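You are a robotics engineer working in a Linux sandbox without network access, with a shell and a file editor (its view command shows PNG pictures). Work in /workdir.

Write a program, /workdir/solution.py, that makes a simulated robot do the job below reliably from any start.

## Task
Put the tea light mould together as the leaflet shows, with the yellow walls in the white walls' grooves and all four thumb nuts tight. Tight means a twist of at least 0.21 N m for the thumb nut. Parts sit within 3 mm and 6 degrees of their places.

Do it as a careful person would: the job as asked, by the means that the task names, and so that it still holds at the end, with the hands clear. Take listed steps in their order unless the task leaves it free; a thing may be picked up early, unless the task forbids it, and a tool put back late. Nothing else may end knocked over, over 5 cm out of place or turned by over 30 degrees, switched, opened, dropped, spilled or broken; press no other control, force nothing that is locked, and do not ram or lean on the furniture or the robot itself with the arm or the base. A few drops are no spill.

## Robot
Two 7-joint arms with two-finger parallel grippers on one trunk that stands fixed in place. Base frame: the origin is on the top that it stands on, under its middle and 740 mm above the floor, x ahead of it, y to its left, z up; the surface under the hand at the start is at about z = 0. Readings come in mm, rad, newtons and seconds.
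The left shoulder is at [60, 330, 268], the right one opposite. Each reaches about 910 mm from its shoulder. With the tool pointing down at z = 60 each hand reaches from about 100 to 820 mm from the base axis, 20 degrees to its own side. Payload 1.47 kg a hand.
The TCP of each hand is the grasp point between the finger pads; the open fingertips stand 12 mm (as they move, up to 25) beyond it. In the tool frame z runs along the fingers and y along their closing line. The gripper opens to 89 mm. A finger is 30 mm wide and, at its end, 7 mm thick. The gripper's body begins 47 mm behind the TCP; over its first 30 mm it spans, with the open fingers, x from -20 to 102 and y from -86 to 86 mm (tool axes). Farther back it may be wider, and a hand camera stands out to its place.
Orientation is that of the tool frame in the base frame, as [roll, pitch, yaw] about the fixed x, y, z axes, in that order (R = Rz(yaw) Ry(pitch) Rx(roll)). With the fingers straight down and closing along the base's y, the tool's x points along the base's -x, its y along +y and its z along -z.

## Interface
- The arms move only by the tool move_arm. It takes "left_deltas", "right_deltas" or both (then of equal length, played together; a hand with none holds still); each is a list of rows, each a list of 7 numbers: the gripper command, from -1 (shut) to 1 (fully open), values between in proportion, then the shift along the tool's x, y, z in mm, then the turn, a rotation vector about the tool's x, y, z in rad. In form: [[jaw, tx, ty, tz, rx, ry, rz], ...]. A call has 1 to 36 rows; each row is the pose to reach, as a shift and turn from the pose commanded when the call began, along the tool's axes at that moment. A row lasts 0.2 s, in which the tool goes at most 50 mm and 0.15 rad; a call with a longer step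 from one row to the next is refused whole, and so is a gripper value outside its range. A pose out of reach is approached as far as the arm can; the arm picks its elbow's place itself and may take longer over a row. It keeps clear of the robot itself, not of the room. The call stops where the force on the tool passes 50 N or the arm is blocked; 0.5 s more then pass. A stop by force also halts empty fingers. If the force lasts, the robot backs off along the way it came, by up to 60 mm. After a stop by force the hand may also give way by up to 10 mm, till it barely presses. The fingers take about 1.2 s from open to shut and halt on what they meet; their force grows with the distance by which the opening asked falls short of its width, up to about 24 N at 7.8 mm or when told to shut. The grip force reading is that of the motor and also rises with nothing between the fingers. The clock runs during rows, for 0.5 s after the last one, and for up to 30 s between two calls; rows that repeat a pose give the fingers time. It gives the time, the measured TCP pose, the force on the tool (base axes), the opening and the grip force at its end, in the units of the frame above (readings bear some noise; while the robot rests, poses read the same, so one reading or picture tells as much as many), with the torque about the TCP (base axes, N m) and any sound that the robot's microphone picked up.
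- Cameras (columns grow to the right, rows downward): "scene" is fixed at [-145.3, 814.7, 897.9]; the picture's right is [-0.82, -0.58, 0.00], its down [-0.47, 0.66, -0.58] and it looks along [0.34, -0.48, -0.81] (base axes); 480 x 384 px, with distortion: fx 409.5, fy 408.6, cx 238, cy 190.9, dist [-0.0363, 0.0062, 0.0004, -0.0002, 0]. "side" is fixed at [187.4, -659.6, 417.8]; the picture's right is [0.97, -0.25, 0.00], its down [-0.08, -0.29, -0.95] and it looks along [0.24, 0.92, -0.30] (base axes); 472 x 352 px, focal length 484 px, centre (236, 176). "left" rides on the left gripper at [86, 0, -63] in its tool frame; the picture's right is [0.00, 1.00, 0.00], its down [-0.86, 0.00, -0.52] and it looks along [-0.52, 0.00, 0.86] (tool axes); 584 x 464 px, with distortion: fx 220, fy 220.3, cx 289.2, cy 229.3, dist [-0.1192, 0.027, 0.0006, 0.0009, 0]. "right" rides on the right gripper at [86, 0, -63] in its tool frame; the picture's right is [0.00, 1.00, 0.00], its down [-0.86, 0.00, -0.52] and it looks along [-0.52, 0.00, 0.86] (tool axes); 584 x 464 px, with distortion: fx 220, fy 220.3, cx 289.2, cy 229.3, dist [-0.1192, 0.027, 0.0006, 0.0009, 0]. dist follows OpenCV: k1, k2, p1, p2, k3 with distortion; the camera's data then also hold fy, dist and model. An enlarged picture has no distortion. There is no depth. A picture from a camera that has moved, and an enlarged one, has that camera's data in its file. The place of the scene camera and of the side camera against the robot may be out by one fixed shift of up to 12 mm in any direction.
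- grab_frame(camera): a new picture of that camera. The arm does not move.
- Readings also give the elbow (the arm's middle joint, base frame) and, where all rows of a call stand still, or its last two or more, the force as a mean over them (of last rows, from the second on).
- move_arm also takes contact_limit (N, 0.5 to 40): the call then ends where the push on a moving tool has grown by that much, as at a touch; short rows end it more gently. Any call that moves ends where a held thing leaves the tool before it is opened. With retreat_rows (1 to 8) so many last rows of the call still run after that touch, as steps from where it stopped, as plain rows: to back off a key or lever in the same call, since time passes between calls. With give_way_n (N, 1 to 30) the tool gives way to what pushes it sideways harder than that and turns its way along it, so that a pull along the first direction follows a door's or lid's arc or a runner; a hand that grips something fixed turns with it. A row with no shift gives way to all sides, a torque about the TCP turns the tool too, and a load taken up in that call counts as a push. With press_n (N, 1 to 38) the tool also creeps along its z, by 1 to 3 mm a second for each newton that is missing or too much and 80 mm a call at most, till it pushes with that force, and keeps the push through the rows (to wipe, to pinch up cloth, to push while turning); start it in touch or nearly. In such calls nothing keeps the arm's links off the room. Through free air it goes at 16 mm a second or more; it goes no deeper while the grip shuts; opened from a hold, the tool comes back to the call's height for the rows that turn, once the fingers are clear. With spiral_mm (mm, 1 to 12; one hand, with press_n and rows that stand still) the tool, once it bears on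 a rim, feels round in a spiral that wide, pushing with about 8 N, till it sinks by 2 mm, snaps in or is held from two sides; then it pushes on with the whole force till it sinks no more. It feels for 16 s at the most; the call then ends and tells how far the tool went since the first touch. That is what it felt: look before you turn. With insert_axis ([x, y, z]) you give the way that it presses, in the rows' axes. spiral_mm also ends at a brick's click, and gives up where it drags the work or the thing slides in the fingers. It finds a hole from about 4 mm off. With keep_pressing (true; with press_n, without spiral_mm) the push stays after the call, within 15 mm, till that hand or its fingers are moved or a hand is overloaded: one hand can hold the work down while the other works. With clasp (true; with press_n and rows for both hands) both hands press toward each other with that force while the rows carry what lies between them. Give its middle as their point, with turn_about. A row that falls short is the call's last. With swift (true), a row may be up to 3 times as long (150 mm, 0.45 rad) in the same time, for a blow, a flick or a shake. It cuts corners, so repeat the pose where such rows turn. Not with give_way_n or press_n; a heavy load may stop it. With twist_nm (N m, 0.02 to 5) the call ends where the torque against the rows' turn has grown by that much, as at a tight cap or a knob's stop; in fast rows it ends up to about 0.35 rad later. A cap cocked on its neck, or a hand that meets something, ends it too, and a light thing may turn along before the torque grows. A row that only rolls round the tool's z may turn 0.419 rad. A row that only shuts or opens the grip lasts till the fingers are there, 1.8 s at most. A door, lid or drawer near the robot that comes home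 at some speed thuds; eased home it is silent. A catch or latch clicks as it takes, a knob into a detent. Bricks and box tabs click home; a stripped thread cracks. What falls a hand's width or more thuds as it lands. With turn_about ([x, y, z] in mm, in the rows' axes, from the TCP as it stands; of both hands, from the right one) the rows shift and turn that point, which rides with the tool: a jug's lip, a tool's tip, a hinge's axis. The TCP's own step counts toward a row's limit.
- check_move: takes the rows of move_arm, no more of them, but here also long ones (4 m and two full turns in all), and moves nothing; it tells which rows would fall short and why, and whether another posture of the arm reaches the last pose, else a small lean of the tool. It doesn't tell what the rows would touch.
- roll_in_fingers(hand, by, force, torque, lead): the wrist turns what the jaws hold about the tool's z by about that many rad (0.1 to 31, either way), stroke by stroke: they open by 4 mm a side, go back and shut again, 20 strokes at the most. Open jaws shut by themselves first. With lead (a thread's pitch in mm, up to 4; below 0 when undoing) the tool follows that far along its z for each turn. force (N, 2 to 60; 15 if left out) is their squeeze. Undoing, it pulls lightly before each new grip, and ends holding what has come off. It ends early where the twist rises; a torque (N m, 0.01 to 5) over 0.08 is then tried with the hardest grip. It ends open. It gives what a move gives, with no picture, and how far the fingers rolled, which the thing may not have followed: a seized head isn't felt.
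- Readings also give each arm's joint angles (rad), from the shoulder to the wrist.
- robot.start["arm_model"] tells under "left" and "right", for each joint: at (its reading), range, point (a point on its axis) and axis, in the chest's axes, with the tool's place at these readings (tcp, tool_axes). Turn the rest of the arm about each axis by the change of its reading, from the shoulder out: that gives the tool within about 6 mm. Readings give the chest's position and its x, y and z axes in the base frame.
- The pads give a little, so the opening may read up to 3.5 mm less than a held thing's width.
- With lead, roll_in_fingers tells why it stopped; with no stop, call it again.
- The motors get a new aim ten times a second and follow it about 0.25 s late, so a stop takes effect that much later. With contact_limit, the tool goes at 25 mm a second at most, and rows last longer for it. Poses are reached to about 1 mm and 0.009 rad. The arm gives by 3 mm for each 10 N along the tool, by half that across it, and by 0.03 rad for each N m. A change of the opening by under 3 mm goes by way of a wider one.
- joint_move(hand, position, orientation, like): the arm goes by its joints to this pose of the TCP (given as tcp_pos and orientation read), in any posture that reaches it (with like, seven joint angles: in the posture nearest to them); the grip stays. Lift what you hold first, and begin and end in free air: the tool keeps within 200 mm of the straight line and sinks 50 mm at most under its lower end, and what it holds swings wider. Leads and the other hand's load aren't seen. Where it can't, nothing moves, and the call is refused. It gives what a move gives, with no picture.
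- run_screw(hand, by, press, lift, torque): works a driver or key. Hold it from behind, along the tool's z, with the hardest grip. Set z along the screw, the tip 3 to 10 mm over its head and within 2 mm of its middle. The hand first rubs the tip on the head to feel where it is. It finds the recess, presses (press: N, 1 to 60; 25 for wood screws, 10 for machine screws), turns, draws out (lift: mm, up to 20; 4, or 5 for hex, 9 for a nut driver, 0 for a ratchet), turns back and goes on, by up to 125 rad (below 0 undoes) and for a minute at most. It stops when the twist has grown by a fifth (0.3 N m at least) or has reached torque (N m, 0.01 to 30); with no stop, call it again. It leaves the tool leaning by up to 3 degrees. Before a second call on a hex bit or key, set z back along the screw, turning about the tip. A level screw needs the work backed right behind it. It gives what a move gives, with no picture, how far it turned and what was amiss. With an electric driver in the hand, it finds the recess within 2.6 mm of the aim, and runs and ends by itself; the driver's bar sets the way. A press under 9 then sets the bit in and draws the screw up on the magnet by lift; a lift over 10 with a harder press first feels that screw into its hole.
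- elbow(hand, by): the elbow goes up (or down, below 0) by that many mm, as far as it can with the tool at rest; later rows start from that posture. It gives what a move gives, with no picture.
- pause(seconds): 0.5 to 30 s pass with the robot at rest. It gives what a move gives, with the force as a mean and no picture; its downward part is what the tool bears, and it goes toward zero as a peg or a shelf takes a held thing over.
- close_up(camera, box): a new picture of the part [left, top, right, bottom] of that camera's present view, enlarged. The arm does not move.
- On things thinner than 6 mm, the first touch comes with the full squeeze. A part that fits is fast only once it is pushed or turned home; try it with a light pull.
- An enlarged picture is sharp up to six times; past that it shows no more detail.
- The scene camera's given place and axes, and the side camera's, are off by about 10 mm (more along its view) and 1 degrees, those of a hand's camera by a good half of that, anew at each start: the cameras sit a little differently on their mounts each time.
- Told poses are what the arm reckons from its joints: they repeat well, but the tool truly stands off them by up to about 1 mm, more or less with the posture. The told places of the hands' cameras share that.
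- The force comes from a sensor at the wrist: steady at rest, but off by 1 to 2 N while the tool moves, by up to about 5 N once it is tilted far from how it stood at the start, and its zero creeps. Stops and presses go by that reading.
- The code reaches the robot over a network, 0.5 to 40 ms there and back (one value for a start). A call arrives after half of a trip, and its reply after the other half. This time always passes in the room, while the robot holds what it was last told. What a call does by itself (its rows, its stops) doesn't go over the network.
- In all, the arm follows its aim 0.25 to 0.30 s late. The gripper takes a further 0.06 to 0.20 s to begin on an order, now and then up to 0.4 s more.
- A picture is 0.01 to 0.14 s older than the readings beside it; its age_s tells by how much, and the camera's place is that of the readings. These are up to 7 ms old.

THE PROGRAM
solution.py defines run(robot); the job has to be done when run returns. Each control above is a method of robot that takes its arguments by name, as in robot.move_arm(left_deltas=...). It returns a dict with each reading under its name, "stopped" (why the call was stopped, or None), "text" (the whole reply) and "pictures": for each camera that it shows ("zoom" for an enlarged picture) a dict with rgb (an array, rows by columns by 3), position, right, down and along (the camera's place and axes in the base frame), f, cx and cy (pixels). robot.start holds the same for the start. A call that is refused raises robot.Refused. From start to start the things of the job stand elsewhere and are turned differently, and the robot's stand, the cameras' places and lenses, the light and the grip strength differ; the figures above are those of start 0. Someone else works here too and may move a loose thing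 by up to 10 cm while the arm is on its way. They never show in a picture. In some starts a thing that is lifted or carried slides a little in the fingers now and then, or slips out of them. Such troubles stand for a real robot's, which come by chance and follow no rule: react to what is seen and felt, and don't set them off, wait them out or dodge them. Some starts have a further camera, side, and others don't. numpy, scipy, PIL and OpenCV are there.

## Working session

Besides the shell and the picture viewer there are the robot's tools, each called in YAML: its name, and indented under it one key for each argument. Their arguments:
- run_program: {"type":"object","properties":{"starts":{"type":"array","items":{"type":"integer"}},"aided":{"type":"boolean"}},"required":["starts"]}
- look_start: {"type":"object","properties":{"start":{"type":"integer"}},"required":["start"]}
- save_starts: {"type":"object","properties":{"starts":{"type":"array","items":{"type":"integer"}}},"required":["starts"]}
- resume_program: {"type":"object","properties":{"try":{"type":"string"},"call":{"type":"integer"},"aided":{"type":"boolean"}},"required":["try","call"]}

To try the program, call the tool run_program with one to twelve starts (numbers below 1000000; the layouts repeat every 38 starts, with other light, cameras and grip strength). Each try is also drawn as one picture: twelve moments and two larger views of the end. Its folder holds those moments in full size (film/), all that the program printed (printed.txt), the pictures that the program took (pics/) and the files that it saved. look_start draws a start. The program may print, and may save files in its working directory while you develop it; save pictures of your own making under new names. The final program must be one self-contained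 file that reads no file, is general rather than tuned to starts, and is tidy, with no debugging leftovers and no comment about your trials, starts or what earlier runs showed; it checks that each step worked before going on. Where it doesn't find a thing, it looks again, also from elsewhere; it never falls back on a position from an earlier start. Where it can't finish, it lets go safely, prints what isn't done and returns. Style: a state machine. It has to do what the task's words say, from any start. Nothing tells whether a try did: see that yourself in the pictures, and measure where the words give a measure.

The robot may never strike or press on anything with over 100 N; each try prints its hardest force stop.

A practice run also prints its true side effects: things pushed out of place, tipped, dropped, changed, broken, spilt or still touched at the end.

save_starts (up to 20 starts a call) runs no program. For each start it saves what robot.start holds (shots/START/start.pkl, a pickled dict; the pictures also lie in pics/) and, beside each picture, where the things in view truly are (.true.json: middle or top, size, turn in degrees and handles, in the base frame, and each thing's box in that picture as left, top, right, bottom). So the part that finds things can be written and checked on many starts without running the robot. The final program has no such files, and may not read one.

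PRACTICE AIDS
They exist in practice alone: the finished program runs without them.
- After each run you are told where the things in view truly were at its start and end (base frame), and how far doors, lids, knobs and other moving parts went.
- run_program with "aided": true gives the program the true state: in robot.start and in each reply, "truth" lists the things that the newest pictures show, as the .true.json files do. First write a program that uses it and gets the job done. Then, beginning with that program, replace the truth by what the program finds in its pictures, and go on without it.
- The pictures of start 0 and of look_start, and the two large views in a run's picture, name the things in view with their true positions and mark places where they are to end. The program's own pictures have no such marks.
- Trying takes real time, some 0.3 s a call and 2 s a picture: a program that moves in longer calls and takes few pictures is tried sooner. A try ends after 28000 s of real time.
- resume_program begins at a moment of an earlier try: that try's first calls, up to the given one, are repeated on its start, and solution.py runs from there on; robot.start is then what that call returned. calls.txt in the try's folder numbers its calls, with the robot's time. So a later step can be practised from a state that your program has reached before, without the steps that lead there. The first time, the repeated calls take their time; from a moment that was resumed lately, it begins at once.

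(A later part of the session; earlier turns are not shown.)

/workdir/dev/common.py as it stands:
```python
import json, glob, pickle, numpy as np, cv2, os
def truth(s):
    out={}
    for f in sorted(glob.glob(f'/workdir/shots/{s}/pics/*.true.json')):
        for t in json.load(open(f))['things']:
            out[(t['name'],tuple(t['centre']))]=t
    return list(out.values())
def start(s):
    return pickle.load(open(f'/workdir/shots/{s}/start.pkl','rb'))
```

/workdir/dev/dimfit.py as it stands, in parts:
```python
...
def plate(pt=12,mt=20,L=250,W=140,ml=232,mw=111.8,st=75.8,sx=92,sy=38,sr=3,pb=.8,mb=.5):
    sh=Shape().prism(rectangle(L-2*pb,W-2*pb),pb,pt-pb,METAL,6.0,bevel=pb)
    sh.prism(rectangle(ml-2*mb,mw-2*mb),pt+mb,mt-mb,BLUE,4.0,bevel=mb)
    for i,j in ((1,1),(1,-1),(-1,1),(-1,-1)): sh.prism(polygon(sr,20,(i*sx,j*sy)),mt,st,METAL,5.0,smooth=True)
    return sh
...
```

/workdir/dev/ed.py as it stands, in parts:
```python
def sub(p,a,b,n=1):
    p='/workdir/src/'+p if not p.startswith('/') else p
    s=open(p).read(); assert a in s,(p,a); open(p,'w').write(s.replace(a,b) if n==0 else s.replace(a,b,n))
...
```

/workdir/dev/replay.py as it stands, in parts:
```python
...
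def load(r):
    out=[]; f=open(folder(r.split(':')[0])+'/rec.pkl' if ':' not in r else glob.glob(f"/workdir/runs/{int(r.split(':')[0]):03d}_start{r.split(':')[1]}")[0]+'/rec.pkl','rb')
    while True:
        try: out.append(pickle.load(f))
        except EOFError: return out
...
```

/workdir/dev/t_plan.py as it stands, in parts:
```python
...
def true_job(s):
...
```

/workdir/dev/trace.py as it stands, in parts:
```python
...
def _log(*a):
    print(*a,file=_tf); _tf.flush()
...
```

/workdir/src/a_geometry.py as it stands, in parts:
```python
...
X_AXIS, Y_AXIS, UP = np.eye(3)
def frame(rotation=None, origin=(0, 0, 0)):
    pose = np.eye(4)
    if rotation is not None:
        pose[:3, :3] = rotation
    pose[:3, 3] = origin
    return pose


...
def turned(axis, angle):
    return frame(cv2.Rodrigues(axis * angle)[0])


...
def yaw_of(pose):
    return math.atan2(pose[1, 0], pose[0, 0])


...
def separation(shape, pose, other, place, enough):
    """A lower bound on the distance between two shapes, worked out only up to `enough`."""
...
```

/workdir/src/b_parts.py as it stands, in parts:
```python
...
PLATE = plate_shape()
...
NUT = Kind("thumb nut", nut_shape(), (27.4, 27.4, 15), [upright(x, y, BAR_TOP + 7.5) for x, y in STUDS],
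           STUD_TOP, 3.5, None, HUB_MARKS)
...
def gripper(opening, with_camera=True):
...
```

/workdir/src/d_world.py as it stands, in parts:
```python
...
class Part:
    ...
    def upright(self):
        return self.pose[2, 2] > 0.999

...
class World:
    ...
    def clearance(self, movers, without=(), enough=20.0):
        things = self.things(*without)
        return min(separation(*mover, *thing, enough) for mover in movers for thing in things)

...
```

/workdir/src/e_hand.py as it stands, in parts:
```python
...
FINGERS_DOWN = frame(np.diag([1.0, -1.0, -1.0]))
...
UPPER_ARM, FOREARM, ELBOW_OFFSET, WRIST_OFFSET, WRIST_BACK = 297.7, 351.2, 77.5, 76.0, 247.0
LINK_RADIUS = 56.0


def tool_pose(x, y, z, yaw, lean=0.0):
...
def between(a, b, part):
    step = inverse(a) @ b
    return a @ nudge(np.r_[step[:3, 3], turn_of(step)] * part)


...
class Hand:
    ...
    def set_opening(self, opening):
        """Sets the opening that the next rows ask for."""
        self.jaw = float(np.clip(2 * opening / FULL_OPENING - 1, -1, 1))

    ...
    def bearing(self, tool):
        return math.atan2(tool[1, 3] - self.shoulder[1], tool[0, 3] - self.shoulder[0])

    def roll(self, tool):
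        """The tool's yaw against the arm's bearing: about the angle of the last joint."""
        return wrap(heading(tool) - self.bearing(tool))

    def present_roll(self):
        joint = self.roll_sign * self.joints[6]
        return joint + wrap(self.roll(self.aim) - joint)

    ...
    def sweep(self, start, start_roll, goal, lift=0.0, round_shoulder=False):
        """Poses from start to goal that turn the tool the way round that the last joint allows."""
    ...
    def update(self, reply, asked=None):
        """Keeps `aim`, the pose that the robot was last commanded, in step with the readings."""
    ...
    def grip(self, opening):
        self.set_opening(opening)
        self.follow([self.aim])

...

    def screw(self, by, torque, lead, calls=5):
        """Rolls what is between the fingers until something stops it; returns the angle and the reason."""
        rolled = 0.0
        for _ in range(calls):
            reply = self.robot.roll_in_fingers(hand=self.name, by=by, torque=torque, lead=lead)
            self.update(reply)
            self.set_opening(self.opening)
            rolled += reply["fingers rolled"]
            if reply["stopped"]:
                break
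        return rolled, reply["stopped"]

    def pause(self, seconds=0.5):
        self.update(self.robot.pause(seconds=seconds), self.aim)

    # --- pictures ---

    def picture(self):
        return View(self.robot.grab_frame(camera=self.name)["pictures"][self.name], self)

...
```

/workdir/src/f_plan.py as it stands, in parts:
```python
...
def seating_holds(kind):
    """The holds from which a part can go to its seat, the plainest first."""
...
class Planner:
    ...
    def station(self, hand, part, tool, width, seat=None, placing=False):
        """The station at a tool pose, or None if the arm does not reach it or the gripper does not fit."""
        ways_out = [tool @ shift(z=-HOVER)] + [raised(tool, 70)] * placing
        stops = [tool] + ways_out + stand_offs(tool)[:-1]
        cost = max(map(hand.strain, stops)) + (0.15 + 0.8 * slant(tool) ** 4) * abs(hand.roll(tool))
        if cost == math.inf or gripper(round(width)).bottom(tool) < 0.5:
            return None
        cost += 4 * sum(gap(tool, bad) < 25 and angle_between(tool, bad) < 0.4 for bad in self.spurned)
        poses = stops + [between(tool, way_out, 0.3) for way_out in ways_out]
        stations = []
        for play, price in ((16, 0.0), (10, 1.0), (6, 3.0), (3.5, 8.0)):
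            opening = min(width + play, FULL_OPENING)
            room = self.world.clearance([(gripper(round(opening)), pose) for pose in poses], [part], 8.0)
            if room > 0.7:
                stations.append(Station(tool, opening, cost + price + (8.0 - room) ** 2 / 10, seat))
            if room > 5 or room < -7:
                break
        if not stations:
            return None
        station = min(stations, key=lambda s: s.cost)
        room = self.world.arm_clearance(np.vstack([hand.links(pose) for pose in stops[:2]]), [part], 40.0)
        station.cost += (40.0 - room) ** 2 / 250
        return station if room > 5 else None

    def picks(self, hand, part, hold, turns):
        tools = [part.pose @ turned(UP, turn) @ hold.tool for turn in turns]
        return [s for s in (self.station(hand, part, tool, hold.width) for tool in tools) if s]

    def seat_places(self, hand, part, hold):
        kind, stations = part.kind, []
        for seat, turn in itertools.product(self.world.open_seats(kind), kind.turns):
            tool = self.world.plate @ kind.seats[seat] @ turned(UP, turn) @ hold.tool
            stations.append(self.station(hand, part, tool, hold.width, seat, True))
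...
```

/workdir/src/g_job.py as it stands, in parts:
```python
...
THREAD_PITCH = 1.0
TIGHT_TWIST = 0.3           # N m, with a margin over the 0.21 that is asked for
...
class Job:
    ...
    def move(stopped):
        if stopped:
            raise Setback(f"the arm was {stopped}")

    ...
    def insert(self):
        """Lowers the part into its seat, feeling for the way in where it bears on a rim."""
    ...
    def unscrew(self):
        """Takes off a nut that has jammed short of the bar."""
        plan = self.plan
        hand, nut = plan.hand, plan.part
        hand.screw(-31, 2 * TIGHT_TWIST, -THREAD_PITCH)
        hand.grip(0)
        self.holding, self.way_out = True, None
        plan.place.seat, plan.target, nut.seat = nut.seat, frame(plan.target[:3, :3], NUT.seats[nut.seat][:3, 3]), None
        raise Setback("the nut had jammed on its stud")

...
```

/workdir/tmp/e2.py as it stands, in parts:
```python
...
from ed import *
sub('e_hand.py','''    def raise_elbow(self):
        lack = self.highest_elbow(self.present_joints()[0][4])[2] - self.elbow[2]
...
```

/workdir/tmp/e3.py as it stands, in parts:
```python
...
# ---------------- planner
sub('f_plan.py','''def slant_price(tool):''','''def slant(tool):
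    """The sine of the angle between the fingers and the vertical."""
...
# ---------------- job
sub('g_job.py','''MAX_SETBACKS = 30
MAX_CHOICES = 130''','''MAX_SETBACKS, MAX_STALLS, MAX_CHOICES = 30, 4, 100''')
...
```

```bash
cd /workdir && cat > tmp/p2.py <<'EOF'
import sys; sys.path.insert(0,'/workdir/dev')
from t_plan import *
nm=lambda sh:[k for k,v in globals().items() if v is sh][0]
for s in (6,12,27,24):
    job=true_job(s); w=job.world
    print(s,'plate',w.plate[:2,3],yaw_of(w.plate))
    for i,seat in enumerate(NUT.seats):
        row=[]
        for t in NUT.turns:
            tool=w.plate@seat@turned(UP,t)@seating_holds(NUT)[0].tool
            r=min((separation(gripper(42),tool,*th,60),nm(th[0])) for th in w.robot_parts+w.scenery)
            row.append((round(job.hands[0].roll(tool),2),round(r[0]),r[1][0]))
        print(i,(w.plate@seat)[:2,3],' '.join(f'{a}:{b}{c}' for a,b,c in sorted(row) if b<25))
EOF
python3 tmp/p2.py; python3 - <<'EOF'
import sys; sys.path.insert(0,'/workdir/dev')
import replay,glob
import numpy as np
c=replay.load('13:21')
for i,(n,kw,r) in enumerate(c):
    if n=='roll_in_fingers':
        p=c[i-1][2]
        h=kw['hand']
        print(i,kw,'t',p['t'],r['t'],'J7',p[h+'_joint angles'][6],r[h+'_joint angles'][6],r[h+'_tcp_pos'],r['fingers rolled'],r['stopped']); 
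print(r['text'] if 0 else [x[2]['text'] for x in c if x[0]=='roll_in_fingers'][-1])
EOF
```

```text
6 plate [224. 142.] -0.03490658503988659
0 [317.27 176.77] 
1 [130.73 107.23] -1.13:24T
2 [314.62 100.81] 
3 [133.38 183.19] -3.12:-28A -2.85:-29A -2.59:-16A -2.33:10A -2.07:15A -1.81:11A -1.55:11A -1.28:11A -1.02:13A -0.76:21A -0.5:18A -0.24:23A 0.03:24A 0.29:20A 0.55:20A 0.81:14A 1.07:15A 1.33:11A 1.6:11A 1.86:11A 2.12:13A 2.38:4A 2.64:-19A 2.91:-30A
12 plate [237. 426.] -1.5009831567151235
0 [281.33 336.87] -2.84:22A 2.92:24A
1 [192.67 515.13] 
2 [205.51 331.57] -3.08:-31A -2.82:-31A -2.56:-27A -2.3:-1A -2.04:0A -1.77:-1A -1.51:-3A -1.25:0A -0.99:-2A -0.73:3A -0.46:4A -0.2:4A 0.06:6A 0.32:3A 0.58:7A 0.84:0A 1.11:0A 1.37:-1A 1.63:-3A 1.89:0A 2.15:-2A 2.42:-12A 2.68:-31A 2.94:-31A
3 [268.49 520.43] 
27 plate [309. 285.] 3.0543261909900767
0 [214.04 255.16] -3.04:-21A -2.78:-19A -2.52:-3A -2.25:21A -1.99:19A -1.73:15A -1.47:14A -1.21:16A -0.94:22A -0.42:22A 0.89:22A 1.15:19A 1.41:15A 1.67:14A 1.94:16A 2.2:22A 2.46:3A 2.72:-17A 2.98:-23A
1 [403.96 314.84] 
2 [220.66 330.87] -2.97:-31A -2.71:-26A -2.45:-5A -2.19:9A -1.93:11A -1.66:7A -1.4:7A -1.14:12A -0.88:12A -0.62:17A -0.36:16A -0.09:20A 0.17:20A 0.43:15A 0.69:19A 0.95:9A 1.22:11A 1.48:7A 1.74:7A 2.0:12A 2.26:12A 2.52:-12A 2.79:-30A 3.05:-31A
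3 [397.34 239.13] 
24 plate [237. 144.] -2.2689280275926285
0 [206.97  49.1 ] 
1 [267.03 238.9 ] 
2 [148.75  97.95] 
3 [325.25 190.05] 
21 {'hand': 'left', 'by': 31, 'torque': 0.3, 'lead': 1.0} t 188.8 252.2 J7 -0.426 -2.761 [325.3, 11.3, 101.0] 18.326 NoneTraceback (most recent call last):
  File "<stdin>", line 9, in <module>
KeyError: 't'
```

```bash
cd /workdir && python3 - <<'EOF'
import sys; sys.path.insert(0,'/workdir/dev')
import replay,glob
import numpy as np
c=replay.load('13:21')
last=None
for i,(n,kw,r) in enumerate(c):
    if n=='roll_in_fingers':
        h=kw['hand']
        print(i,'t',last['t'],r['t'],'J7',last[h+'_joint angles'][6],r[h+'_joint angles'][6],r[h+'_tcp_pos'],r[h+'_width'],r['fingers rolled'],r['stopped']); 
    if isinstance(r,dict) and 't' in r and 'left_joint angles' in r: last=r
print([x[2]['text'] for x in c if x[0]=='roll_in_fingers'][-1])
print(c[0][2]['arm_model']['left']['range'])
EOF
```

```text
21 t 188.8 252.2 J7 -0.426 -2.761 [325.3, 11.3, 101.0] 42.0 18.326 None
23 t 252.2 313.9 J7 -2.761 -2.615 [322.9, 11.7, 98.9] 42.0 15.533 None
25 t 313.9 357.1 J7 -2.615 -0.56 [322.4, 14.1, 98.4] 42.0 4.067 the twist at the wrist rose to the torque asked for
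51 t 381.7 444.8 J7 -0.391 -2.805 [397.9, 1.4, 100.1] 40.0 18.326 None
53 t 444.8 506.9 J7 -2.805 -2.831 [397.2, 1.8, 98.8] 40.0 15.708 None
55 t 506.9 542.4 J7 -2.831 -0.328 [397.3, 1.8, 98.2] 39.2 4.294 the twist at the wrist rose to the torque asked for
81 t 566.1 629.6 J7 -0.525 -2.602 [353.5, 195.5, 100.8] 40.0 18.326 None
83 t 629.6 692.3 J7 -2.602 -2.728 [353.0, 195.2, 99.0] 39.2 15.882 None
85 t 692.3 728.1 J7 -2.728 0.188 [353.0, 195.5, 97.9] 40.0 3.84 the twist at the wrist rose to the torque asked for
t: 728.1
left_tcp_pos: [353.0, 195.5, 97.9]
left_orientation: [-3.138, -0.005, -0.169]
left_force: [-0.2, 0.4, -0.2]
left_mean force: [-0.16, 0.54, -0.02]
left_torque: [-0.06, -0.03, 0.01]
left_width: 40.0
left_gripper_force: 0.1
left_joint angles: [0.202, -0.279, 0.243, 2.742, 0.101, 0.67, 0.188]
left_elbow: [26.0, 324.0, 564.0]
right_tcp_pos: [190.2, -620.7, 380.0]
right_orientation: [-3.14, 0.003, -1.099]
right_force: [0.1, -0.3, -0.1]
right_mean force: [0.03, -0.32, -0.18]
right_torque: [0.04, 0.04, 0.0]
right_width: 88.8
right_gripper_force: 0.0
right_joint angles: [-0.757, -0.545, -0.272, 2.082, -0.138, 1.588, 0.105]
right_elbow: [-27.9, -266.2, 545.2]
chest position: [0.1, -0.1, 268.0]
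chest axes: [[1.0, 0.0, 0.0], [0.0, 1.0, 0.0], [0.0, 0.0, 1.0]]
fingers rolled: 3.84
strokes: 4
stopped: the twist at the wrist rose to the torque asked for
[[-3.05433, 3.05433], [-2.02458, 2.05949], [-3.05433, 3.05433], [-0.05236, 3.15905], [-3.05433, 3.05433], [-1.65806, 3.10669], [-3.05433, 3.05433]]
```

```bash
cd /workdir && python3 - <<'EOF'
import sys; sys.path.insert(0,'dev')
from ed import *
sub('e_hand.py',"""LINK_RADIUS = 56.0
""","""LINK_RADIUS = 56.0
STROKE, LEAST_ROLL = 2.62, -2.77    # how far the wrist rolls at a time to turn a nut, and where it stops
""")
between('e_hand.py','    def screw(','    def pause(','''    def screw(self, by, torque, lead, calls=5):
        """Rolls what is between the fingers until something stops it; returns the angle and the reason."""
        rolled, start = 0.0, self.aim
        for _ in range(calls):
            reply = self.robot.roll_in_fingers(hand=self.name, by=by, torque=torque, lead=lead)
            self.update(reply)
            self.set_opening(self.opening)
            rolled += reply["fingers rolled"]
            stopped = reply["stopped"] or self.turn_to(start)
            if stopped:
                break
        return rolled, stopped

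    def turn_to(self, attitude):
        """Turns the tool on the spot, the way round that the last joint allows."""
        goal = frame(attitude[:3, :3], self.aim[:3, 3])
        return self.follow(self.sweep(self.aim, self.present_roll(), goal) + [goal])

''')
sub('f_plan.py',"""        station.cost += (40.0 - room) ** 2 / 250
        return station if room > 5 else None
""","""        station.cost += (40.0 - room) ** 2 / 250
        if part.kind is NUT and (seat is not None or part.seat is not None):
            station.cost += (15.0 - self.room_to_turn(hand, tool)) / 3
        return station if room > 5 else None

    def room_to_turn(self, hand, tool):
        \"\"\"The gripper's clearance from the robot and the scenery while it tightens a nut from that pose.\"\"\"
        first = min(0.0, hand.roll(tool) - STROKE - LEAST_ROLL)
        movers = [(gripper(42), tool @ turned(UP, first + turn)) for turn in np.linspace(0, STROKE, 6)]
        return self.world.clearance(movers, [PLATE, *self.world.parts], 15.0)
""")
sub('g_job.py',"""        hand.screw(-31, 2 * TIGHT_TWIST, -THREAD_PITCH)
""","""        self.move(hand.turn_to(upright(0, 0, 0, hand.bearing(hand.aim) - STROKE / 2) @ FINGERS_DOWN))
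        hand.screw(-31, 2 * TIGHT_TWIST, -THREAD_PITCH)
""")
EOF
cat > dev/abort.py <<'EOF'
# ---- development: give up early ----
_LIMIT=globals().get('_LIMIT',1500)
MAX_SETBACKS=9
_ch=Job.choose
def _choose(s):
    if Hand.t>_LIMIT:
        print('ABORT by time'); return None
    return _ch(s)
_choose.__name__='choose'
Job.choose=_choose
EOF
cat > dev/drop.py <<'EOF'
# ---- development: the program lets parts fall by itself, to practise the recovery ----
_rng=np.random.default_rng(int(abs(_t2.time()*1000)+__import__('os').getpid())%2**31)
_DROPS=globals().get('_DROPS',2)
_when=sorted(_rng.choice(np.arange(1,13),_DROPS,replace=False)); _carries=[0]
_ca=Job.carry; _fo=Hand.follow
def _carry(s):
    _carries[0]+=1
    if _carries[0] not in _when: return _ca(s)
    def follow(h,poses,**o):
        Hand.follow=_fo
        k=int(_rng.integers(1,len(poses)+1)); stop=_fo(h,poses[:k],**o)
        if stop: return stop
        h.grip(s.plan.width+14); h.grip(0)
        _log(f'INJECTED drop of {s.plan.part.kind.name} at {h.tool[:3,3].round()}')
        return 'stopped: the held thing left the tool (practice)'
    Hand.follow=follow
    try: return _ca(s)
    finally: Hand.follow=_fo
_carry.__name__='carry'
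Job.carry=_carry
EOF
(python3 dev/t_plan.py 6 12 > tmp/pl1.txt 2>&1 &) ; python3 dev/t_plan.py 27 0; sleep 5; cat tmp/pl1.txt; python3 dev/build.py dev/rec.py dev/trace.py dev/abort.py
```

```text
27 l1 l4/-0.25 l3 l5/-0.25 l3 l8/-0.50 l4 l7/-0.50 l1 l1 l6 l11 roll-room -31 31s
0 l1 l6/-0.50 l4 l4/-0.25 l3 l3 l3 l4 l1 l1 l1 l5 roll-room 34 25s
6 l1 l6/-0.50 l3 l8/-0.50 l3 l6 l4 l14/-0.25 l1 l1 l1 l8 roll-room -30 27s
12 l3 l4/-0.25 l3 l6/0.50 l3 l7/-0.25 l5/-0.25 l8/-0.50 l1 l1 l1 l17 roll-room -31 20s
2385 lines
```

run_program:
  starts: [39,44,47,50,53,55,60,63,69,70,73,74]

```text
start 39: the program ran to its end; ended at 1108 s after 389 calls; force stops 0; side effects: none; picture: runs/016_start39/film.png
truly, at the start (base frame, mm): mould plate middle [299.0, 26.0, 39.0], turned -98.0 degrees; mould core middle [137.0, 100.0, 10.0], turned 60.0 degrees; long mould wall middle [237.0, 249.0, 20.0], turned 176.0 degrees; short mould wall middle [391.0, 208.0, 20.0], turned 162.0 degrees; clamp bar middle [195.0, -154.0, 16.0], turned -98.0 degrees; mould core middle [428.0, 120.0, 10.0], turned -145.0 degrees; long mould wall middle [291.0, 331.0, 20.0], turned 4.0 degrees; short mould wall middle [358.0, 425.0, 20.0], turned 143.0 degrees; clamp bar middle [185.0, -227.0, 16.0], turned -98.0 degrees; thumb nut middle [466.0, -250.0, 8.0], turned 52.0 degrees; thumb nut middle [316.0, -192.0, 8.0], turned 134.0 degrees; thumb nut middle [386.0, -229.0, 8.0], turned 20.0 degrees; thumb nut middle [83.0, -50.0, 8.0], turned 167.0 degrees; mould leaflet middle [580.0, 65.0, 133.0], turned -90.0 degrees; clamp bar rest middle [190.0, -190.0, 6.0], turned -98.0 degrees
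truly, at the end (base frame, mm): mould plate middle [299.0, 25.0, 39.0], turned -97.0 degrees; mould core middle [295.0, -8.0, 30.0], turned 68.0 degrees; long mould wall middle [337.0, 20.0, 40.0], turned 83.0 degrees; short mould wall middle [290.0, -51.0, 40.0], turned 83.0 degrees; clamp bar middle [288.0, -66.0, 64.0], turned -97.0 degrees; mould core middle [304.0, 59.0, 30.0], turned -168.0 degrees; long mould wall middle [262.0, 30.0, 40.0], turned -97.0 degrees; short mould wall middle [309.0, 101.0, 40.0], turned 83.0 degrees; clamp bar middle [311.0, 117.0, 64.0], turned -97.0 degrees; thumb nut middle [349.0, 112.0, 75.0], turned 52.0 degrees; thumb nut middle [325.0, -71.0, 75.0], turned 110.0 degrees; thumb nut middle [250.0, -61.0, 75.0], turned 14.0 degrees; thumb nut middle [274.0, 122.0, 75.0], turned -148.0 degrees; resin clock face middle [286.0, -450.0, 46.0], turned -65.0 degrees
The mould is put together and all four nuts are tight.

start 44: the program ran to its end; ended at 1181 s after 418 calls; force stops 0; side effects: none; picture: runs/016_start44/film.png
truly, at the start (base frame, mm): mould plate middle [224.0, 142.0, 39.0], turned -2.0 degrees; mould core middle [360.0, -40.0, 10.0], turned 10.0 degrees; long mould wall middle [337.0, 262.0, 20.0], turned -8.0 degrees; short mould wall middle [283.0, 497.0, 20.0], turned 99.0 degrees; clamp bar middle [233.0, -185.0, 16.0], turned -117.0 degrees; mould core middle [91.0, -6.0, 10.0], turned -106.0 degrees; long mould wall middle [182.0, 436.0, 20.0], turned 176.0 degrees; short mould wall middle [300.0, 366.0, 20.0], turned -129.0 degrees; clamp bar middle [199.0, -251.0, 16.0], turned -117.0 degrees; thumb nut middle [248.0, 36.0, 8.0], turned -67.0 degrees; thumb nut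 middle [337.0, -136.0, 8.0], turned -11.0 degrees; thumb nut middle [424.0, -3.0, 8.0], turned -162.0 degrees; thumb nut middle [191.0, -6.0, 8.0], turned 115.0 degrees; mould leaflet middle [569.0, 44.0, 133.0], turned -89.0 degrees; clamp bar rest middle [216.0, -218.0, 6.0], turned -117.0 degrees
truly, at the end (base frame, mm): mould plate middle [224.0, 142.0, 39.0], turned -1.0 degrees; mould core middle [258.0, 142.0, 30.0], turned 24.0 degrees; long mould wall middle [223.0, 104.0, 40.0], turned -1.0 degrees; short mould wall middle [148.0, 143.0, 40.0], turned -1.0 degrees; clamp bar middle [316.0, 140.0, 64.0], turned -1.0 degrees; mould core middle [190.0, 143.0, 30.0], turned -122.0 degrees; long mould wall middle [224.0, 181.0, 40.0], turned 179.0 degrees; short mould wall middle [300.0, 142.0, 40.0], turned 179.0 degrees; clamp bar middle [133.0, 143.0, 64.0], turned 179.0 degrees; thumb nut middle [316.0, 103.0, 75.0], turned -72.0 degrees; thumb nut middle [133.0, 182.0, 75.0], turned -33.0 degrees; thumb nut middle [317.0, 179.0, 75.0], turned -170.0 degrees; thumb nut middle [132.0, 106.0, 75.0], turned 74.0 degrees; resin clock face middle [286.0, -400.0, 46.0], turned -65.0 degrees; stud holder middle [296.0, -833.0, 6.0], turned -90.0 degrees
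Setback in align: the plate is not where it was
The mould is put together and all four nuts are tight.

start 47: the program ran to its end; ended at 428 s after 357 calls; force stops 0; side effects: none; picture: runs/016_start47/film.png
truly, at the start (base frame, mm): mould plate middle [290.0, 80.0, 39.0], turned 1.0 degrees; mould core middle [201.0, -60.0, 10.0], turned -61.0 degrees; long mould wall middle [276.0, 192.0, 20.0], turned 178.0 degrees; short mould wall middle [521.0, 291.0, 20.0], turned -56.0 degrees; clamp bar middle [147.0, -168.0, 16.0], turned -99.0 degrees; mould core middle [298.0, -155.0, 10.0], turned -68.0 degrees; long mould wall middle [273.0, 265.0, 20.0], turned -14.0 degrees; short mould wall middle [427.0, 349.0, 20.0], turned 63.0 degrees; clamp bar middle [136.0, -241.0, 16.0], turned -99.0 degrees; thumb nut middle [309.0, -265.0, 8.0], turned 92.0 degrees; thumb nut middle [414.0, -243.0, 8.0], turned -165.0 degrees; thumb nut middle [377.0, -137.0, 8.0], turned 6.0 degrees; thumb nut middle [393.0, -306.0, 8.0], turned 25.0 degrees; mould leaflet middle [555.0, 34.0, 133.0], turned -90.0 degrees; clamp bar rest middle [141.0, -205.0, 6.0], turned -99.0 degrees; resin clock face middle [286.0, -500.0, 46.0], turned -65.0 degrees
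truly, at the end (base frame, mm): mould plate middle [290.0, 80.0, 39.0], turned 1.0 degrees; mould core middle [324.0, 80.0, 30.0], turned -43.0 degrees; long mould wall middle [289.0, 118.0, 40.0], turned -179.0 degrees; short mould wall middle [521.0, 291.0, 20.0], turned -56.0 degrees; clamp bar middle [147.0, -168.0, 16.0], turned -99.0 degrees; mould core middle [256.0, 79.0, 30.0], turned -42.0 degrees; long mould wall middle [290.0, 42.0, 40.0], turned 1.0 degrees; short mould wall middle [213.0, 79.0, 40.0], turned 1.0 degrees; clamp bar middle [136.0, -241.0, 16.0], turned -99.0 degrees; thumb nut middle [309.0, -265.0, 8.0], turned 92.0 degrees; thumb nut middle [414.0, -243.0, 8.0], turned -165.0 degrees; thumb nut middle [377.0, -137.0, 8.0], turned 6.0 degrees; thumb nut middle [393.0, -306.0, 8.0], turned 25.0 degrees; resin clock face middle [286.0, -500.0, 46.0], turned -65.0 degrees; clock face block middle [286.0, -500.0, 20.0], turned -90.0 degrees
Setback in grasp: the mould core is no longer between the fingers
Setback in grasp: the arm was stopped in row 7 (left hand): the held thing left the tool; the commanded pose is now the measured one
Setback in approach: the arm was stopped in row 13 (left hand): the arm was blocked (hand on something outside); the commanded pose is now the measured one
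Setback in approach: the arm was stopped in row 9 (left hand): the arm was blocked (hand on something outside); the commanded pose is now the measured one
Setback in approach: the arm was stopped in row 13 (left hand): the arm was blocked (hand on something outside); the commanded pose is now the measured one
Setback in approach: the arm was stopped in row 9 (left hand): the arm was blocked (hand on something outside); the commanded pose is now the measured one
Setback in approach: the arm was stopped in row 13 (left hand): the arm was blocked (hand on something outside); the commanded pose is now the measured one
Setback in recover: the arm was stopped in row 4 (left hand): the arm was blocked; the commanded pose is now the measured one
Setback in approach: the arm was stopped in row 9 (left hand): the arm was blocked (hand on something outside); the commanded pose is now the measured one
Not done: 1 x short wall not in place; 2 x clamp bar not in place; 4 x thumb nut not in place

start 50: the program ran to its end; ended at 1237 s after 559 calls; force stops 0; side effects: none; picture: runs/016_start50/film.png
truly, at the start (base frame, mm): mould plate middle [236.0, 426.0, 39.0], turned -86.0 degrees; mould core middle [372.0, 453.0, 10.0], turned 75.0 degrees; long mould wall middle [315.0, 592.0, 20.0], turned -176.0 degrees; short mould wall middle [42.0, 497.0, 20.0], turned -164.0 degrees; clamp bar middle [141.0, 221.0, 16.0], turned -113.0 degrees; mould core middle [297.0, 199.0, 10.0], turned -105.0 degrees; long mould wall middle [136.0, 682.0, 20.0], turned 16.0 degrees; short mould wall middle [333.0, 721.0, 20.0], turned 132.0 degrees; clamp bar middle [112.0, 153.0, 16.0], turned -113.0 degrees; thumb nut middle [397.0, -31.0, 8.0], turned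 -110.0 degrees; thumb nut middle [353.0, 385.0, 8.0], turned 43.0 degrees; thumb nut middle [321.0, 262.0, 8.0], turned -113.0 degrees; thumb nut middle [409.0, 302.0, 8.0], turned 166.0 degrees; mould leaflet middle [549.0, 389.0, 133.0], turned -90.0 degrees; resin clock face middle [286.0, -100.0, 46.0], turned -65.0 degrees; clock face block middle [286.0, -100.0, 20.0], turned -90.0 degrees
truly, at the end (base frame, mm): mould plate middle [237.0, 426.0, 39.0], turned -86.0 degrees; mould core middle [235.0, 459.0, 30.0], turned 79.0 degrees; long mould wall middle [275.0, 429.0, 40.0], turned 94.0 degrees; short mould wall middle [231.0, 503.0, 40.0], turned 94.0 degrees; clamp bar middle [231.0, 518.0, 64.0], turned -86.0 degrees; mould core middle [239.0, 391.0, 30.0], turned -72.0 degrees; long mould wall middle [199.0, 424.0, 40.0], turned -86.0 degrees; short mould wall middle [243.0, 350.0, 40.0], turned 94.0 degrees; clamp bar middle [244.0, 334.0, 64.0], turned -87.0 degrees; thumb nut middle [205.0, 331.0, 75.0], turned 166.0 degrees; thumb nut middle [269.0, 520.0, 75.0], turned 34.0 degrees; thumb nut middle [281.0, 336.0, 75.0], turned -130.0 degrees; thumb nut middle [193.0, 515.0, 75.0], turned -106.0 degrees; clock movement middle [220.0, -655.0, 27.0], turned -90.0 degrees; stud holder middle [296.0, -533.0, 6.0], turned -90.0 degrees; clock hand holder middle [371.0, -655.0, 10.0], turned -90.0 degrees
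Setback in insert: the short wall stopped 42.2 mm over its seat
Setback in insert: the short wall stopped 3.2 mm over its seat
Setback in insert: the short wall stopped 3.1 mm over its seat
Setback in insert: the thumb nut stopped 33.2 mm over its seat
Setback in reconsider: no place for the thumb nut
Setback in reconsider: no place for the thumb nut
The mould is put together and all four nuts are tight.

start 53: the program ran to its end; ended at 1256 s after 478 calls; force stops 0; side effects: none; picture: runs/016_start53/film.png
truly, at the start (base frame, mm): mould plate middle [323.0, 39.0, 39.0], turned -93.0 degrees; mould core middle [125.0, 136.0, 10.0], turned 93.0 degrees; long mould wall middle [352.0, 239.0, 20.0], turned 180.0 degrees; short mould wall middle [529.0, 391.0, 20.0], turned 174.0 degrees; clamp bar middle [314.0, -208.0, 16.0], turned -60.0 degrees; mould core middle [117.0, -9.0, 10.0], turned -92.0 degrees; long mould wall middle [353.0, 360.0, 20.0], turned -128.0 degrees; short mould wall middle [451.0, 164.0, 20.0], turned 20.0 degrees; clamp bar middle [351.0, -272.0, 16.0], turned -60.0 degrees; thumb nut middle [369.0, -354.0, 8.0], turned -66.0 degrees; thumb nut middle [129.0, -139.0, 8.0], turned 173.0 degrees; thumb nut middle [446.0, -111.0, 8.0], turned -2.0 degrees; thumb nut middle [209.0, -244.0, 8.0], turned -14.0 degrees; mould leaflet middle [605.0, 105.0, 133.0], turned -84.0 degrees; clamp bar rest middle [332.0, -240.0, 6.0], turned -60.0 degrees; resin clock face middle [336.0, -450.0, 46.0], turned -65.0 degrees
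truly, at the end (base frame, mm): mould plate middle [322.0, 39.0, 39.0], turned -94.0 degrees; mould core middle [325.0, 73.0, 30.0], turned 119.0 degrees; long mould wall middle [361.0, 37.0, 40.0], turned 86.0 degrees; short mould wall middle [318.0, -36.0, 40.0], turned 86.0 degrees; clamp bar middle [329.0, 131.0, 64.0], turned -94.0 degrees; mould core middle [319.0, 6.0, 30.0], turned -125.0 degrees; long mould wall middle [284.0, 43.0, 40.0], turned -94.0 degrees; short mould wall middle [327.0, 115.0, 40.0], turned 86.0 degrees; clamp bar middle [316.0, -52.0, 64.0], turned -94.0 degrees; thumb nut middle [291.0, 134.0, 75.0], turned 149.0 degrees; thumb nut middle [278.0, -50.0, 75.0], turned 141.0 degrees; thumb nut middle [354.0, -55.0, 75.0], turned -24.0 degrees; thumb nut middle [366.0, 129.0, 75.0], turned -1.0 degrees; resin clock face middle [336.0, -450.0, 46.0], turned -65.0 degrees; clock face block middle [336.0, -450.0, 20.0], turned -90.0 degrees
Setback in insert: the short wall stopped 41.7 mm over its seat
Setback in insert: the short wall stopped 2.8 mm over its seat
Setback in grasp: the arm was stopped in row 6 (right hand): the held thing left the tool; the commanded pose is now the measured one
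The mould is put together and all four nuts are tight.

start 55: the program ran to its end; ended at 1079 s after 387 calls; force stops 0; side effects: none; picture: runs/016_start55/film.png
truly, at the start (base frame, mm): mould plate middle [264.0, 110.0, 39.0], turned -94.0 degrees; mould core middle [420.0, 9.0, 10.0], turned -107.0 degrees; long mould wall middle [84.0, 160.0, 20.0], turned 49.0 degrees; short mould wall middle [260.0, 300.0, 20.0], turned -10.0 degrees; clamp bar middle [270.0, -67.0, 16.0], turned -74.0 degrees; mould core middle [395.0, -64.0, 10.0], turned 79.0 degrees; long mould wall middle [302.0, 464.0, 20.0], turned 8.0 degrees; short mould wall middle [408.0, 261.0, 20.0], turned 59.0 degrees; clamp bar middle [290.0, -138.0, 16.0], turned -74.0 degrees; thumb nut middle [396.0, 133.0, 8.0], turned 2.0 degrees; thumb nut middle [82.0, -43.0, 8.0], turned 1.0 degrees; thumb nut middle [260.0, -224.0, 8.0], turned 65.0 degrees; thumb nut middle [398.0, -239.0, 8.0], turned 60.0 degrees; mould leaflet middle [582.0, 119.0, 133.0], turned -90.0 degrees; clamp bar rest middle [280.0, -103.0, 6.0], turned -74.0 degrees
truly, at the end (base frame, mm): mould plate middle [264.0, 111.0, 39.0], turned -94.0 degrees; mould core middle [262.0, 77.0, 30.0], turned -126.0 degrees; long mould wall middle [303.0, 108.0, 40.0], turned 86.0 degrees; short mould wall middle [260.0, 34.0, 40.0], turned 86.0 degrees; clamp bar middle [270.0, 202.0, 64.0], turned -94.0 degrees; mould core middle [266.0, 145.0, 30.0], turned 74.0 degrees; long mould wall middle [226.0, 113.0, 40.0], turned -94.0 degrees; short mould wall middle [270.0, 187.0, 40.0], turned 86.0 degrees; clamp bar middle [258.0, 19.0, 64.0], turned -94.0 degrees; thumb nut middle [309.0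, 200.0, 75.0], turned -31.0 degrees; thumb nut middle [233.0, 205.0, 75.0], turned 86.0 degrees; thumb nut middle [219.0, 22.0, 75.0], turned 39.0 degrees; thumb nut middle [295.0, 16.0, 75.0], turned 20.0 degrees; resin clock face middle [286.0, -400.0, 46.0], turned -65.0 degrees; stud holder middle [296.0, -833.0, 6.0], turned -90.0 degrees
Setback in insert: the short wall stopped 37.5 mm over its seat
The mould is put together and all four nuts are tight.

start 60: the program ran to its end; ended at 382 s after 310 calls; force stops 0; side effects: none; picture: runs/016_start60/film.png
truly, at the start (base frame, mm): mould plate middle [247.0, 6.0, 39.0], turned -85.0 degrees; mould core middle [64.0, -117.0, 10.0], turned -86.0 degrees; long mould wall middle [294.0, 254.0, 20.0], turned -171.0 degrees; short mould wall middle [338.0, 185.0, 20.0], turned 85.0 degrees; clamp bar middle [302.0, -247.0, 16.0], turned -81.0 degrees; mould core middle [399.0, 61.0, 10.0], turned 22.0 degrees; long mould wall middle [486.0, 337.0, 20.0], turned 15.0 degrees; short mould wall middle [440.0, 183.0, 20.0], turned 24.0 degrees; clamp bar middle [313.0, -320.0, 16.0], turned -81.0 degrees; thumb nut middle [155.0, -213.0, 8.0], turned -132.0 degrees; thumb nut middle [327.0, -170.0, 8.0], turned -175.0 degrees; thumb nut middle [146.0, -379.0, 8.0], turned 60.0 degrees; thumb nut middle [535.0, -275.0, 8.0], turned 6.0 degrees; mould leaflet middle [576.0, 5.0, 133.0], turned -91.0 degrees; clamp bar rest middle [307.0, -284.0, 6.0], turned -81.0 degrees; resin clock face middle [286.0, -500.0, 46.0], turned -65.0 degrees
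truly, at the end (base frame, mm): mould plate middle [247.0, 6.0, 39.0], turned -85.0 degrees; mould core middle [64.0, -117.0, 10.0], turned -86.0 degrees; long mould wall middle [294.0, 254.0, 20.0], turned -171.0 degrees; short mould wall middle [338.0, 185.0, 20.0], turned 85.0 degrees; clamp bar middle [302.0, -247.0, 16.0], turned -81.0 degrees; mould core middle [399.0, 61.0, 10.0], turned 22.0 degrees; long mould wall middle [486.0, 337.0, 20.0], turned 15.0 degrees; short mould wall middle [440.0, 183.0, 20.0], turned 24.0 degrees; clamp bar middle [313.0, -320.0, 16.0], turned -81.0 degrees; thumb nut middle [155.0, -213.0, 8.0], turned -132.0 degrees; thumb nut middle [327.0, -170.0, 8.0], turned -175.0 degrees; thumb nut middle [146.0, -379.0, 8.0], turned 60.0 degrees; thumb nut middle [535.0, -275.0, 8.0], turned 6.0 degrees; resin clock face middle [286.0, -500.0, 46.0], turned -65.0 degrees
Setback in survey: the plate was not seen well enough to check the camera
Setback in survey: the plate was not seen well enough to check the camera
Setback in survey: the plate was not seen well enough to check the camera
Setback in survey: the plate was not seen well enough to check the camera
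Setback in survey: the plate was not seen well enough to check the camera
Setback in survey: the plate was not seen well enough to check the camera
Setback in survey: the plate was not seen well enough to check the camera
Setback in survey: the plate was not seen well enough to check the camera
Setback in survey: the plate was not seen well enough to check the camera
Not done: 2 x mould core not in place; 2 x long wall not in place; 2 x short wall not in place; 2 x clamp bar not in place; 4 x thumb nut not in place

start 63: the program ran to its end; ended at 1402 s after 722 calls; force stops 0; side effects: none; picture: runs/016_start63/film.png
truly, at the start (base frame, mm): mould plate middle [321.0, 95.0, 39.0], turned -88.0 degrees; mould core middle [233.0, -126.0, 10.0], turned 136.0 degrees; long mould wall middle [130.0, 62.0, 20.0], turned 68.0 degrees; short mould wall middle [380.0, 398.0, 20.0], turned -95.0 degrees; clamp bar middle [308.0, -204.0, 16.0], turned -75.0 degrees; mould core middle [471.0, 129.0, 10.0], turned -34.0 degrees; long mould wall middle [267.0, 321.0, 20.0], turned -23.0 degrees; short mould wall middle [475.0, 315.0, 20.0], turned 95.0 degrees; clamp bar middle [327.0, -276.0, 16.0], turned -75.0 degrees; thumb nut middle [509.0, -264.0, 8.0], turned 153.0 degrees; thumb nut middle [173.0, -230.0, 8.0], turned -178.0 degrees; thumb nut middle [463.0, 5.0, 8.0], turned 16.0 degrees; thumb nut middle [432.0, -237.0, 8.0], turned -113.0 degrees; clamp bar rest middle [317.0, -240.0, 6.0], turned -75.0 degrees; mould leaflet middle [630.0, 65.0, 133.0], turned -90.0 degrees; resin clock face middle [336.0, -450.0, 46.0], turned -65.0 degrees
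truly, at the end (base frame, mm): mould plate middle [320.0, 94.0, 39.0], turned -89.0 degrees; mould core middle [321.0, 61.0, 30.0], turned 152.0 degrees; long mould wall middle [281.0, 92.0, 40.0], turned -89.0 degrees; short mould wall middle [322.0, 17.0, 40.0], turned 92.0 degrees; clamp bar middle [317.0, 186.0, 64.0], turned -88.0 degrees; mould core middle [319.0, 128.0, 30.0], turned -80.0 degrees; long mould wall middle [358.0, 95.0, 40.0], turned 92.0 degrees; short mould wall middle [317.0, 170.0, 40.0], turned 92.0 degrees; clamp bar middle [321.0, 3.0, 64.0], turned 91.0 degrees; thumb nut middle [355.0, 187.0, 75.0], turned 171.0 degrees; thumb nut middle [279.0, 185.0, 75.0], turned 150.0 degrees; thumb nut middle [360.0, 3.0, 75.0], turned -7.0 degrees; thumb nut middle [284.0, 1.0, 75.0], turned -99.0 degrees; resin clock face middle [336.0, -450.0, 46.0], turned -65.0 degrees; clock face block middle [336.0, -450.0, 20.0], turned -90.0 degrees
Setback in carry: the arm was stopped in row 6 (left hand): the held thing left the tool; the commanded pose is now the measured one
Setback in insert: the short wall stopped 37.9 mm over its seat
Setback in carry: the arm was stopped in row 2 (left hand): the held thing left the tool; the commanded pose is now the measured one
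The mould is put together and all four nuts are tight.

start 69: the program ran to its end; ended at 1125 s after 417 calls; force stops 0; side effects: none; picture: runs/016_start69/film.png
truly, at the start (base frame, mm): mould plate middle [273.0, 31.0, 39.0], turned -89.0 degrees; mould core middle [130.0, 49.0, 10.0], turned 179.0 degrees; long mould wall middle [286.0, 208.0, 20.0], turned 179.0 degrees; short mould wall middle [81.0, 211.0, 20.0], turned -54.0 degrees; clamp bar middle [321.0, -274.0, 16.0], turned -93.0 degrees; mould core middle [134.0, -76.0, 10.0], turned 23.0 degrees; long mould wall middle [423.0, 303.0, 20.0], turned 5.0 degrees; short mould wall middle [424.0, 154.0, 20.0], turned -69.0 degrees; clamp bar middle [318.0, -348.0, 16.0], turned -93.0 degrees; thumb nut middle [389.0, 64.0, 8.0], turned -68.0 degrees; thumb nut middle [389.0, -145.0, 8.0], turned 176.0 degrees; thumb nut middle [115.0, -221.0, 8.0], turned -60.0 degrees; thumb nut middle [425.0, -49.0, 8.0], turned 56.0 degrees; mould leaflet middle [580.0, 15.0, 133.0], turned -90.0 degrees; clamp bar rest middle [320.0, -311.0, 6.0], turned -93.0 degrees
truly, at the end (base frame, mm): mould plate middle [272.0, 31.0, 39.0], turned -89.0 degrees; mould core middle [271.0, 65.0, 30.0], turned -150.0 degrees; long mould wall middle [310.0, 31.0, 40.0], turned 91.0 degrees; short mould wall middle [273.0, -46.0, 40.0], turned 91.0 degrees; clamp bar middle [274.0, -61.0, 64.0], turned -89.0 degrees; mould core middle [273.0, -2.0, 30.0], turned 40.0 degrees; long mould wall middle [233.0, 30.0, 40.0], turned -89.0 degrees; short mould wall middle [270.0, 107.0, 40.0], turned -89.0 degrees; clamp bar middle [270.0, 123.0, 64.0], turned -89.0 degrees; thumb nut middle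 [308.0, 124.0, 75.0], turned -91.0 degrees; thumb nut middle [312.0, -60.0, 75.0], turned 162.0 degrees; thumb nut middle [232.0, 123.0, 75.0], turned 170.0 degrees; thumb nut middle [236.0, -61.0, 75.0], turned 4.0 degrees; resin clock face middle [286.0, -500.0, 46.0], turned -65.0 degrees; clock face block middle [286.0, -500.0, 20.0], turned -90.0 degrees
Setback in approach: no clear way
The mould is put together and all four nuts are tight.

start 70: the program ran to its end; ended at 164 s after 182 calls; force stops 0; side effects: none; picture: runs/016_start70/film.png
truly, at the start (base frame, mm): mould plate middle [253.0, 19.0, 39.0], turned 171.0 degrees; mould core middle [231.0, -367.0, 10.0], turned -59.0 degrees; long mould wall middle [436.0, 87.0, 20.0], turned -87.0 degrees; short mould wall middle [304.0, 386.0, 20.0], turned -61.0 degrees; clamp bar middle [216.0, -141.0, 16.0], turned -126.0 degrees; mould core middle [469.0, -213.0, 10.0], turned 45.0 degrees; long mould wall middle [206.0, 251.0, 20.0], turned 87.0 degrees; short mould wall middle [516.0, 368.0, 20.0], turned 148.0 degrees; clamp bar middle [173.0, -202.0, 16.0], turned -126.0 degrees; thumb nut middle [342.0, -274.0, 8.0], turned 71.0 degrees; thumb nut middle [431.0, -152.0, 8.0], turned -174.0 degrees; thumb nut middle [427.0, -89.0, 8.0], turned -36.0 degrees; thumb nut middle [318.0, -351.0, 8.0], turned 99.0 degrees; clamp bar rest middle [194.0, -172.0, 6.0], turned -126.0 degrees; resin clock face middle [336.0, -450.0, 46.0], turned -65.0 degrees; mould leaflet middle [595.0, 101.0, 133.0], turned -93.0 degrees
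truly, at the end (base frame, mm): mould plate middle [253.0, 19.0, 39.0], turned 171.0 degrees; mould core middle [231.0, -367.0, 10.0], turned -59.0 degrees; long mould wall middle [436.0, 87.0, 20.0], turned -87.0 degrees; short mould wall middle [304.0, 386.0, 20.0], turned -61.0 degrees; clamp bar middle [216.0, -141.0, 16.0], turned -126.0 degrees; mould core middle [469.0, -213.0, 10.0], turned 45.0 degrees; long mould wall middle [206.0, 251.0, 20.0], turned 87.0 degrees; short mould wall middle [516.0, 368.0, 20.0], turned 148.0 degrees; clamp bar middle [173.0, -202.0, 16.0], turned -126.0 degrees; thumb nut middle [342.0, -274.0, 8.0], turned 71.0 degrees; thumb nut middle [431.0, -152.0, 8.0], turned -174.0 degrees; thumb nut middle [427.0, -89.0, 8.0], turned -36.0 degrees; thumb nut middle [318.0, -351.0, 8.0], turned 99.0 degrees; resin clock face middle [336.0, -450.0, 46.0], turned -65.0 degrees
Setback in survey: the plate was not found
Setback in survey: the plate was not found
Setback in survey: the plate was not found
Setback in survey: the plate was not found
Setback in survey: the plate was not found
Setback in survey: the plate was not found
Setback in survey: the plate was not found
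Setback in survey: the plate was not found
Setback in survey: the plate was not found
Not done: 2 x mould core not in place; 2 x long wall not in place; 2 x short wall not in place; 2 x clamp bar not in place; 4 x thumb nut not in place

start 73: the program ran to its end; ended at 1517 s after 623 calls; force stops 0; side effects: none; picture: runs/016_start73/film.png
truly, at the start (base frame, mm): mould plate middle [246.0, 15.0, 39.0], turned 92.0 degrees; mould core middle [183.0, -200.0, 10.0], turned -158.0 degrees; long mould wall middle [298.0, 181.0, 20.0], turned -178.0 degrees; short mould wall middle [333.0, 317.0, 20.0], turned -143.0 degrees; clamp bar middle [308.0, -221.0, 16.0], turned -105.0 degrees; mould core middle [116.0, -94.0, 10.0], turned -126.0 degrees; long mould wall middle [305.0, 237.0, 20.0], turned -174.0 degrees; short mould wall middle [430.0, 30.0, 20.0], turned -54.0 degrees; clamp bar middle [289.0, -293.0, 16.0], turned -105.0 degrees; thumb nut middle [104.0, 97.0, 8.0], turned -125.0 degrees; thumb nut middle [419.0, -153.0, 8.0], turned -97.0 degrees; thumb nut middle [356.0, 75.0, 8.0], turned 51.0 degrees; thumb nut middle [398.0, -262.0, 8.0], turned -48.0 degrees; mould leaflet middle [577.0, 26.0, 133.0], turned -89.0 degrees; clamp bar rest middle [299.0, -257.0, 6.0], turned -105.0 degrees
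truly, at the end (base frame, mm): mould plate middle [372.0, 168.0, 39.0], turned 1.0 degrees; mould core middle [407.0, 169.0, 30.0], turned 130.0 degrees; long mould wall middle [371.0, 206.0, 40.0], turned -179.0 degrees; short mould wall middle [295.0, 168.0, 40.0], turned -179.0 degrees; clamp bar middle [464.0, 171.0, 64.0], turned 0.0 degrees; mould core middle [338.0, 167.0, 30.0], turned 131.0 degrees; long mould wall middle [372.0, 130.0, 40.0], turned -179.0 degrees; short mould wall middle [448.0, 170.0, 40.0], turned 1.0 degrees; clamp bar middle [281.0, 167.0, 64.0], turned 1.0 degrees; thumb nut middle [463.0, 208.0, 75.0], turned -8.0 degrees; thumb nut middle [465.0, 132.0, 75.0], turned -108.0 degrees; thumb nut middle [356.0, 30.0, 8.0], turned 49.0 degrees; thumb nut middle [281.0, 129.0, 75.0], turned -26.0 degrees; mould leaflet middle [602.0, 15.0, 133.0], turned -90.0 degrees; resin clock face middle [286.0, -500.0, 46.0], turned -65.0 degrees; clock face block middle [286.0, -500.0, 20.0], turned -90.0 degrees
Setback in insert: the long wall stopped 7.5 mm over its seat
Setback in insert: the long wall stopped 35.2 mm over its seat
Setback in verify: the long wall is not seen where it was left
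Setback in carry: no clear way
Setback in align: the thumb nut has slid too far in the fingers
Setback in tighten: the nut did not come tight: the arm has no room for the strokes
Setback in search: the arm was stopped in row 10 (left hand): the held thing left the tool; the commanded pose is now the measured one
ABORT by time

start 74: the program ran to its end; ended at 1258 s after 453 calls; force stops 0; side effects: none; picture: runs/016_start74/film.png
truly, at the start (base frame, mm): mould plate middle [281.0, 8.0, 39.0], turned -178.0 degrees; mould core middle [185.0, -137.0, 10.0], turned 1.0 degrees; long mould wall middle [263.0, 240.0, 20.0], turned -165.0 degrees; short mould wall middle [273.0, 398.0, 20.0], turned 8.0 degrees; clamp bar middle [399.0, -174.0, 16.0], turned -89.0 degrees; mould core middle [123.0, -231.0, 10.0], turned -81.0 degrees; long mould wall middle [363.0, 142.0, 20.0], turned 0.0 degrees; short mould wall middle [335.0, 352.0, 20.0], turned 41.0 degrees; clamp bar middle [401.0, -248.0, 16.0], turned -89.0 degrees; thumb nut middle [544.0, -261.0, 8.0], turned 53.0 degrees; thumb nut middle [286.0, -294.0, 8.0], turned -33.0 degrees; thumb nut middle [358.0, -102.0, 8.0], turned -93.0 degrees; thumb nut middle [569.0, -186.0, 8.0], turned 146.0 degrees; mould leaflet middle [600.0, 92.0, 133.0], turned -92.0 degrees; clamp bar rest middle [400.0, -211.0, 6.0], turned -89.0 degrees; resin clock face middle [336.0, -450.0, 46.0], turned -65.0 degrees
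truly, at the end (base frame, mm): mould plate middle [281.0, 7.0, 39.0], turned -178.0 degrees; mould core middle [247.0, 6.0, 30.0], turned 3.0 degrees; long mould wall middle [280.0, 45.0, 40.0], turned -178.0 degrees; short mould wall middle [205.0, 5.0, 40.0], turned -178.0 degrees; clamp bar middle [190.0, 4.0, 64.0], turned 1.0 degrees; mould core middle [315.0, 8.0, 30.0], turned -79.0 degrees; long mould wall middle [282.0, -31.0, 40.0], turned 2.0 degrees; short mould wall middle [358.0, 10.0, 40.0], turned 2.0 degrees; clamp bar middle [373.0, 11.0, 64.0], turned 2.0 degrees; thumb nut middle [371.0, 49.0, 75.0], turned -156.0 degrees; thumb nut middle [188.0, 41.0, 75.0], turned 22.0 degrees; thumb nut middle [374.0, -27.0, 75.0], turned -100.0 degrees; thumb nut middle [191.0, -35.0, 75.0], turned -108.0 degrees; resin clock face middle [336.0, -450.0, 46.0], turned -65.0 degrees; clock face block middle [336.0, -450.0, 20.0], turned -90.0 degrees
Setback in tighten: the nut did not come tight: the grip shut on nothing
Setback in approach: no clear way
The mould is put together and all four nuts are tight.
```

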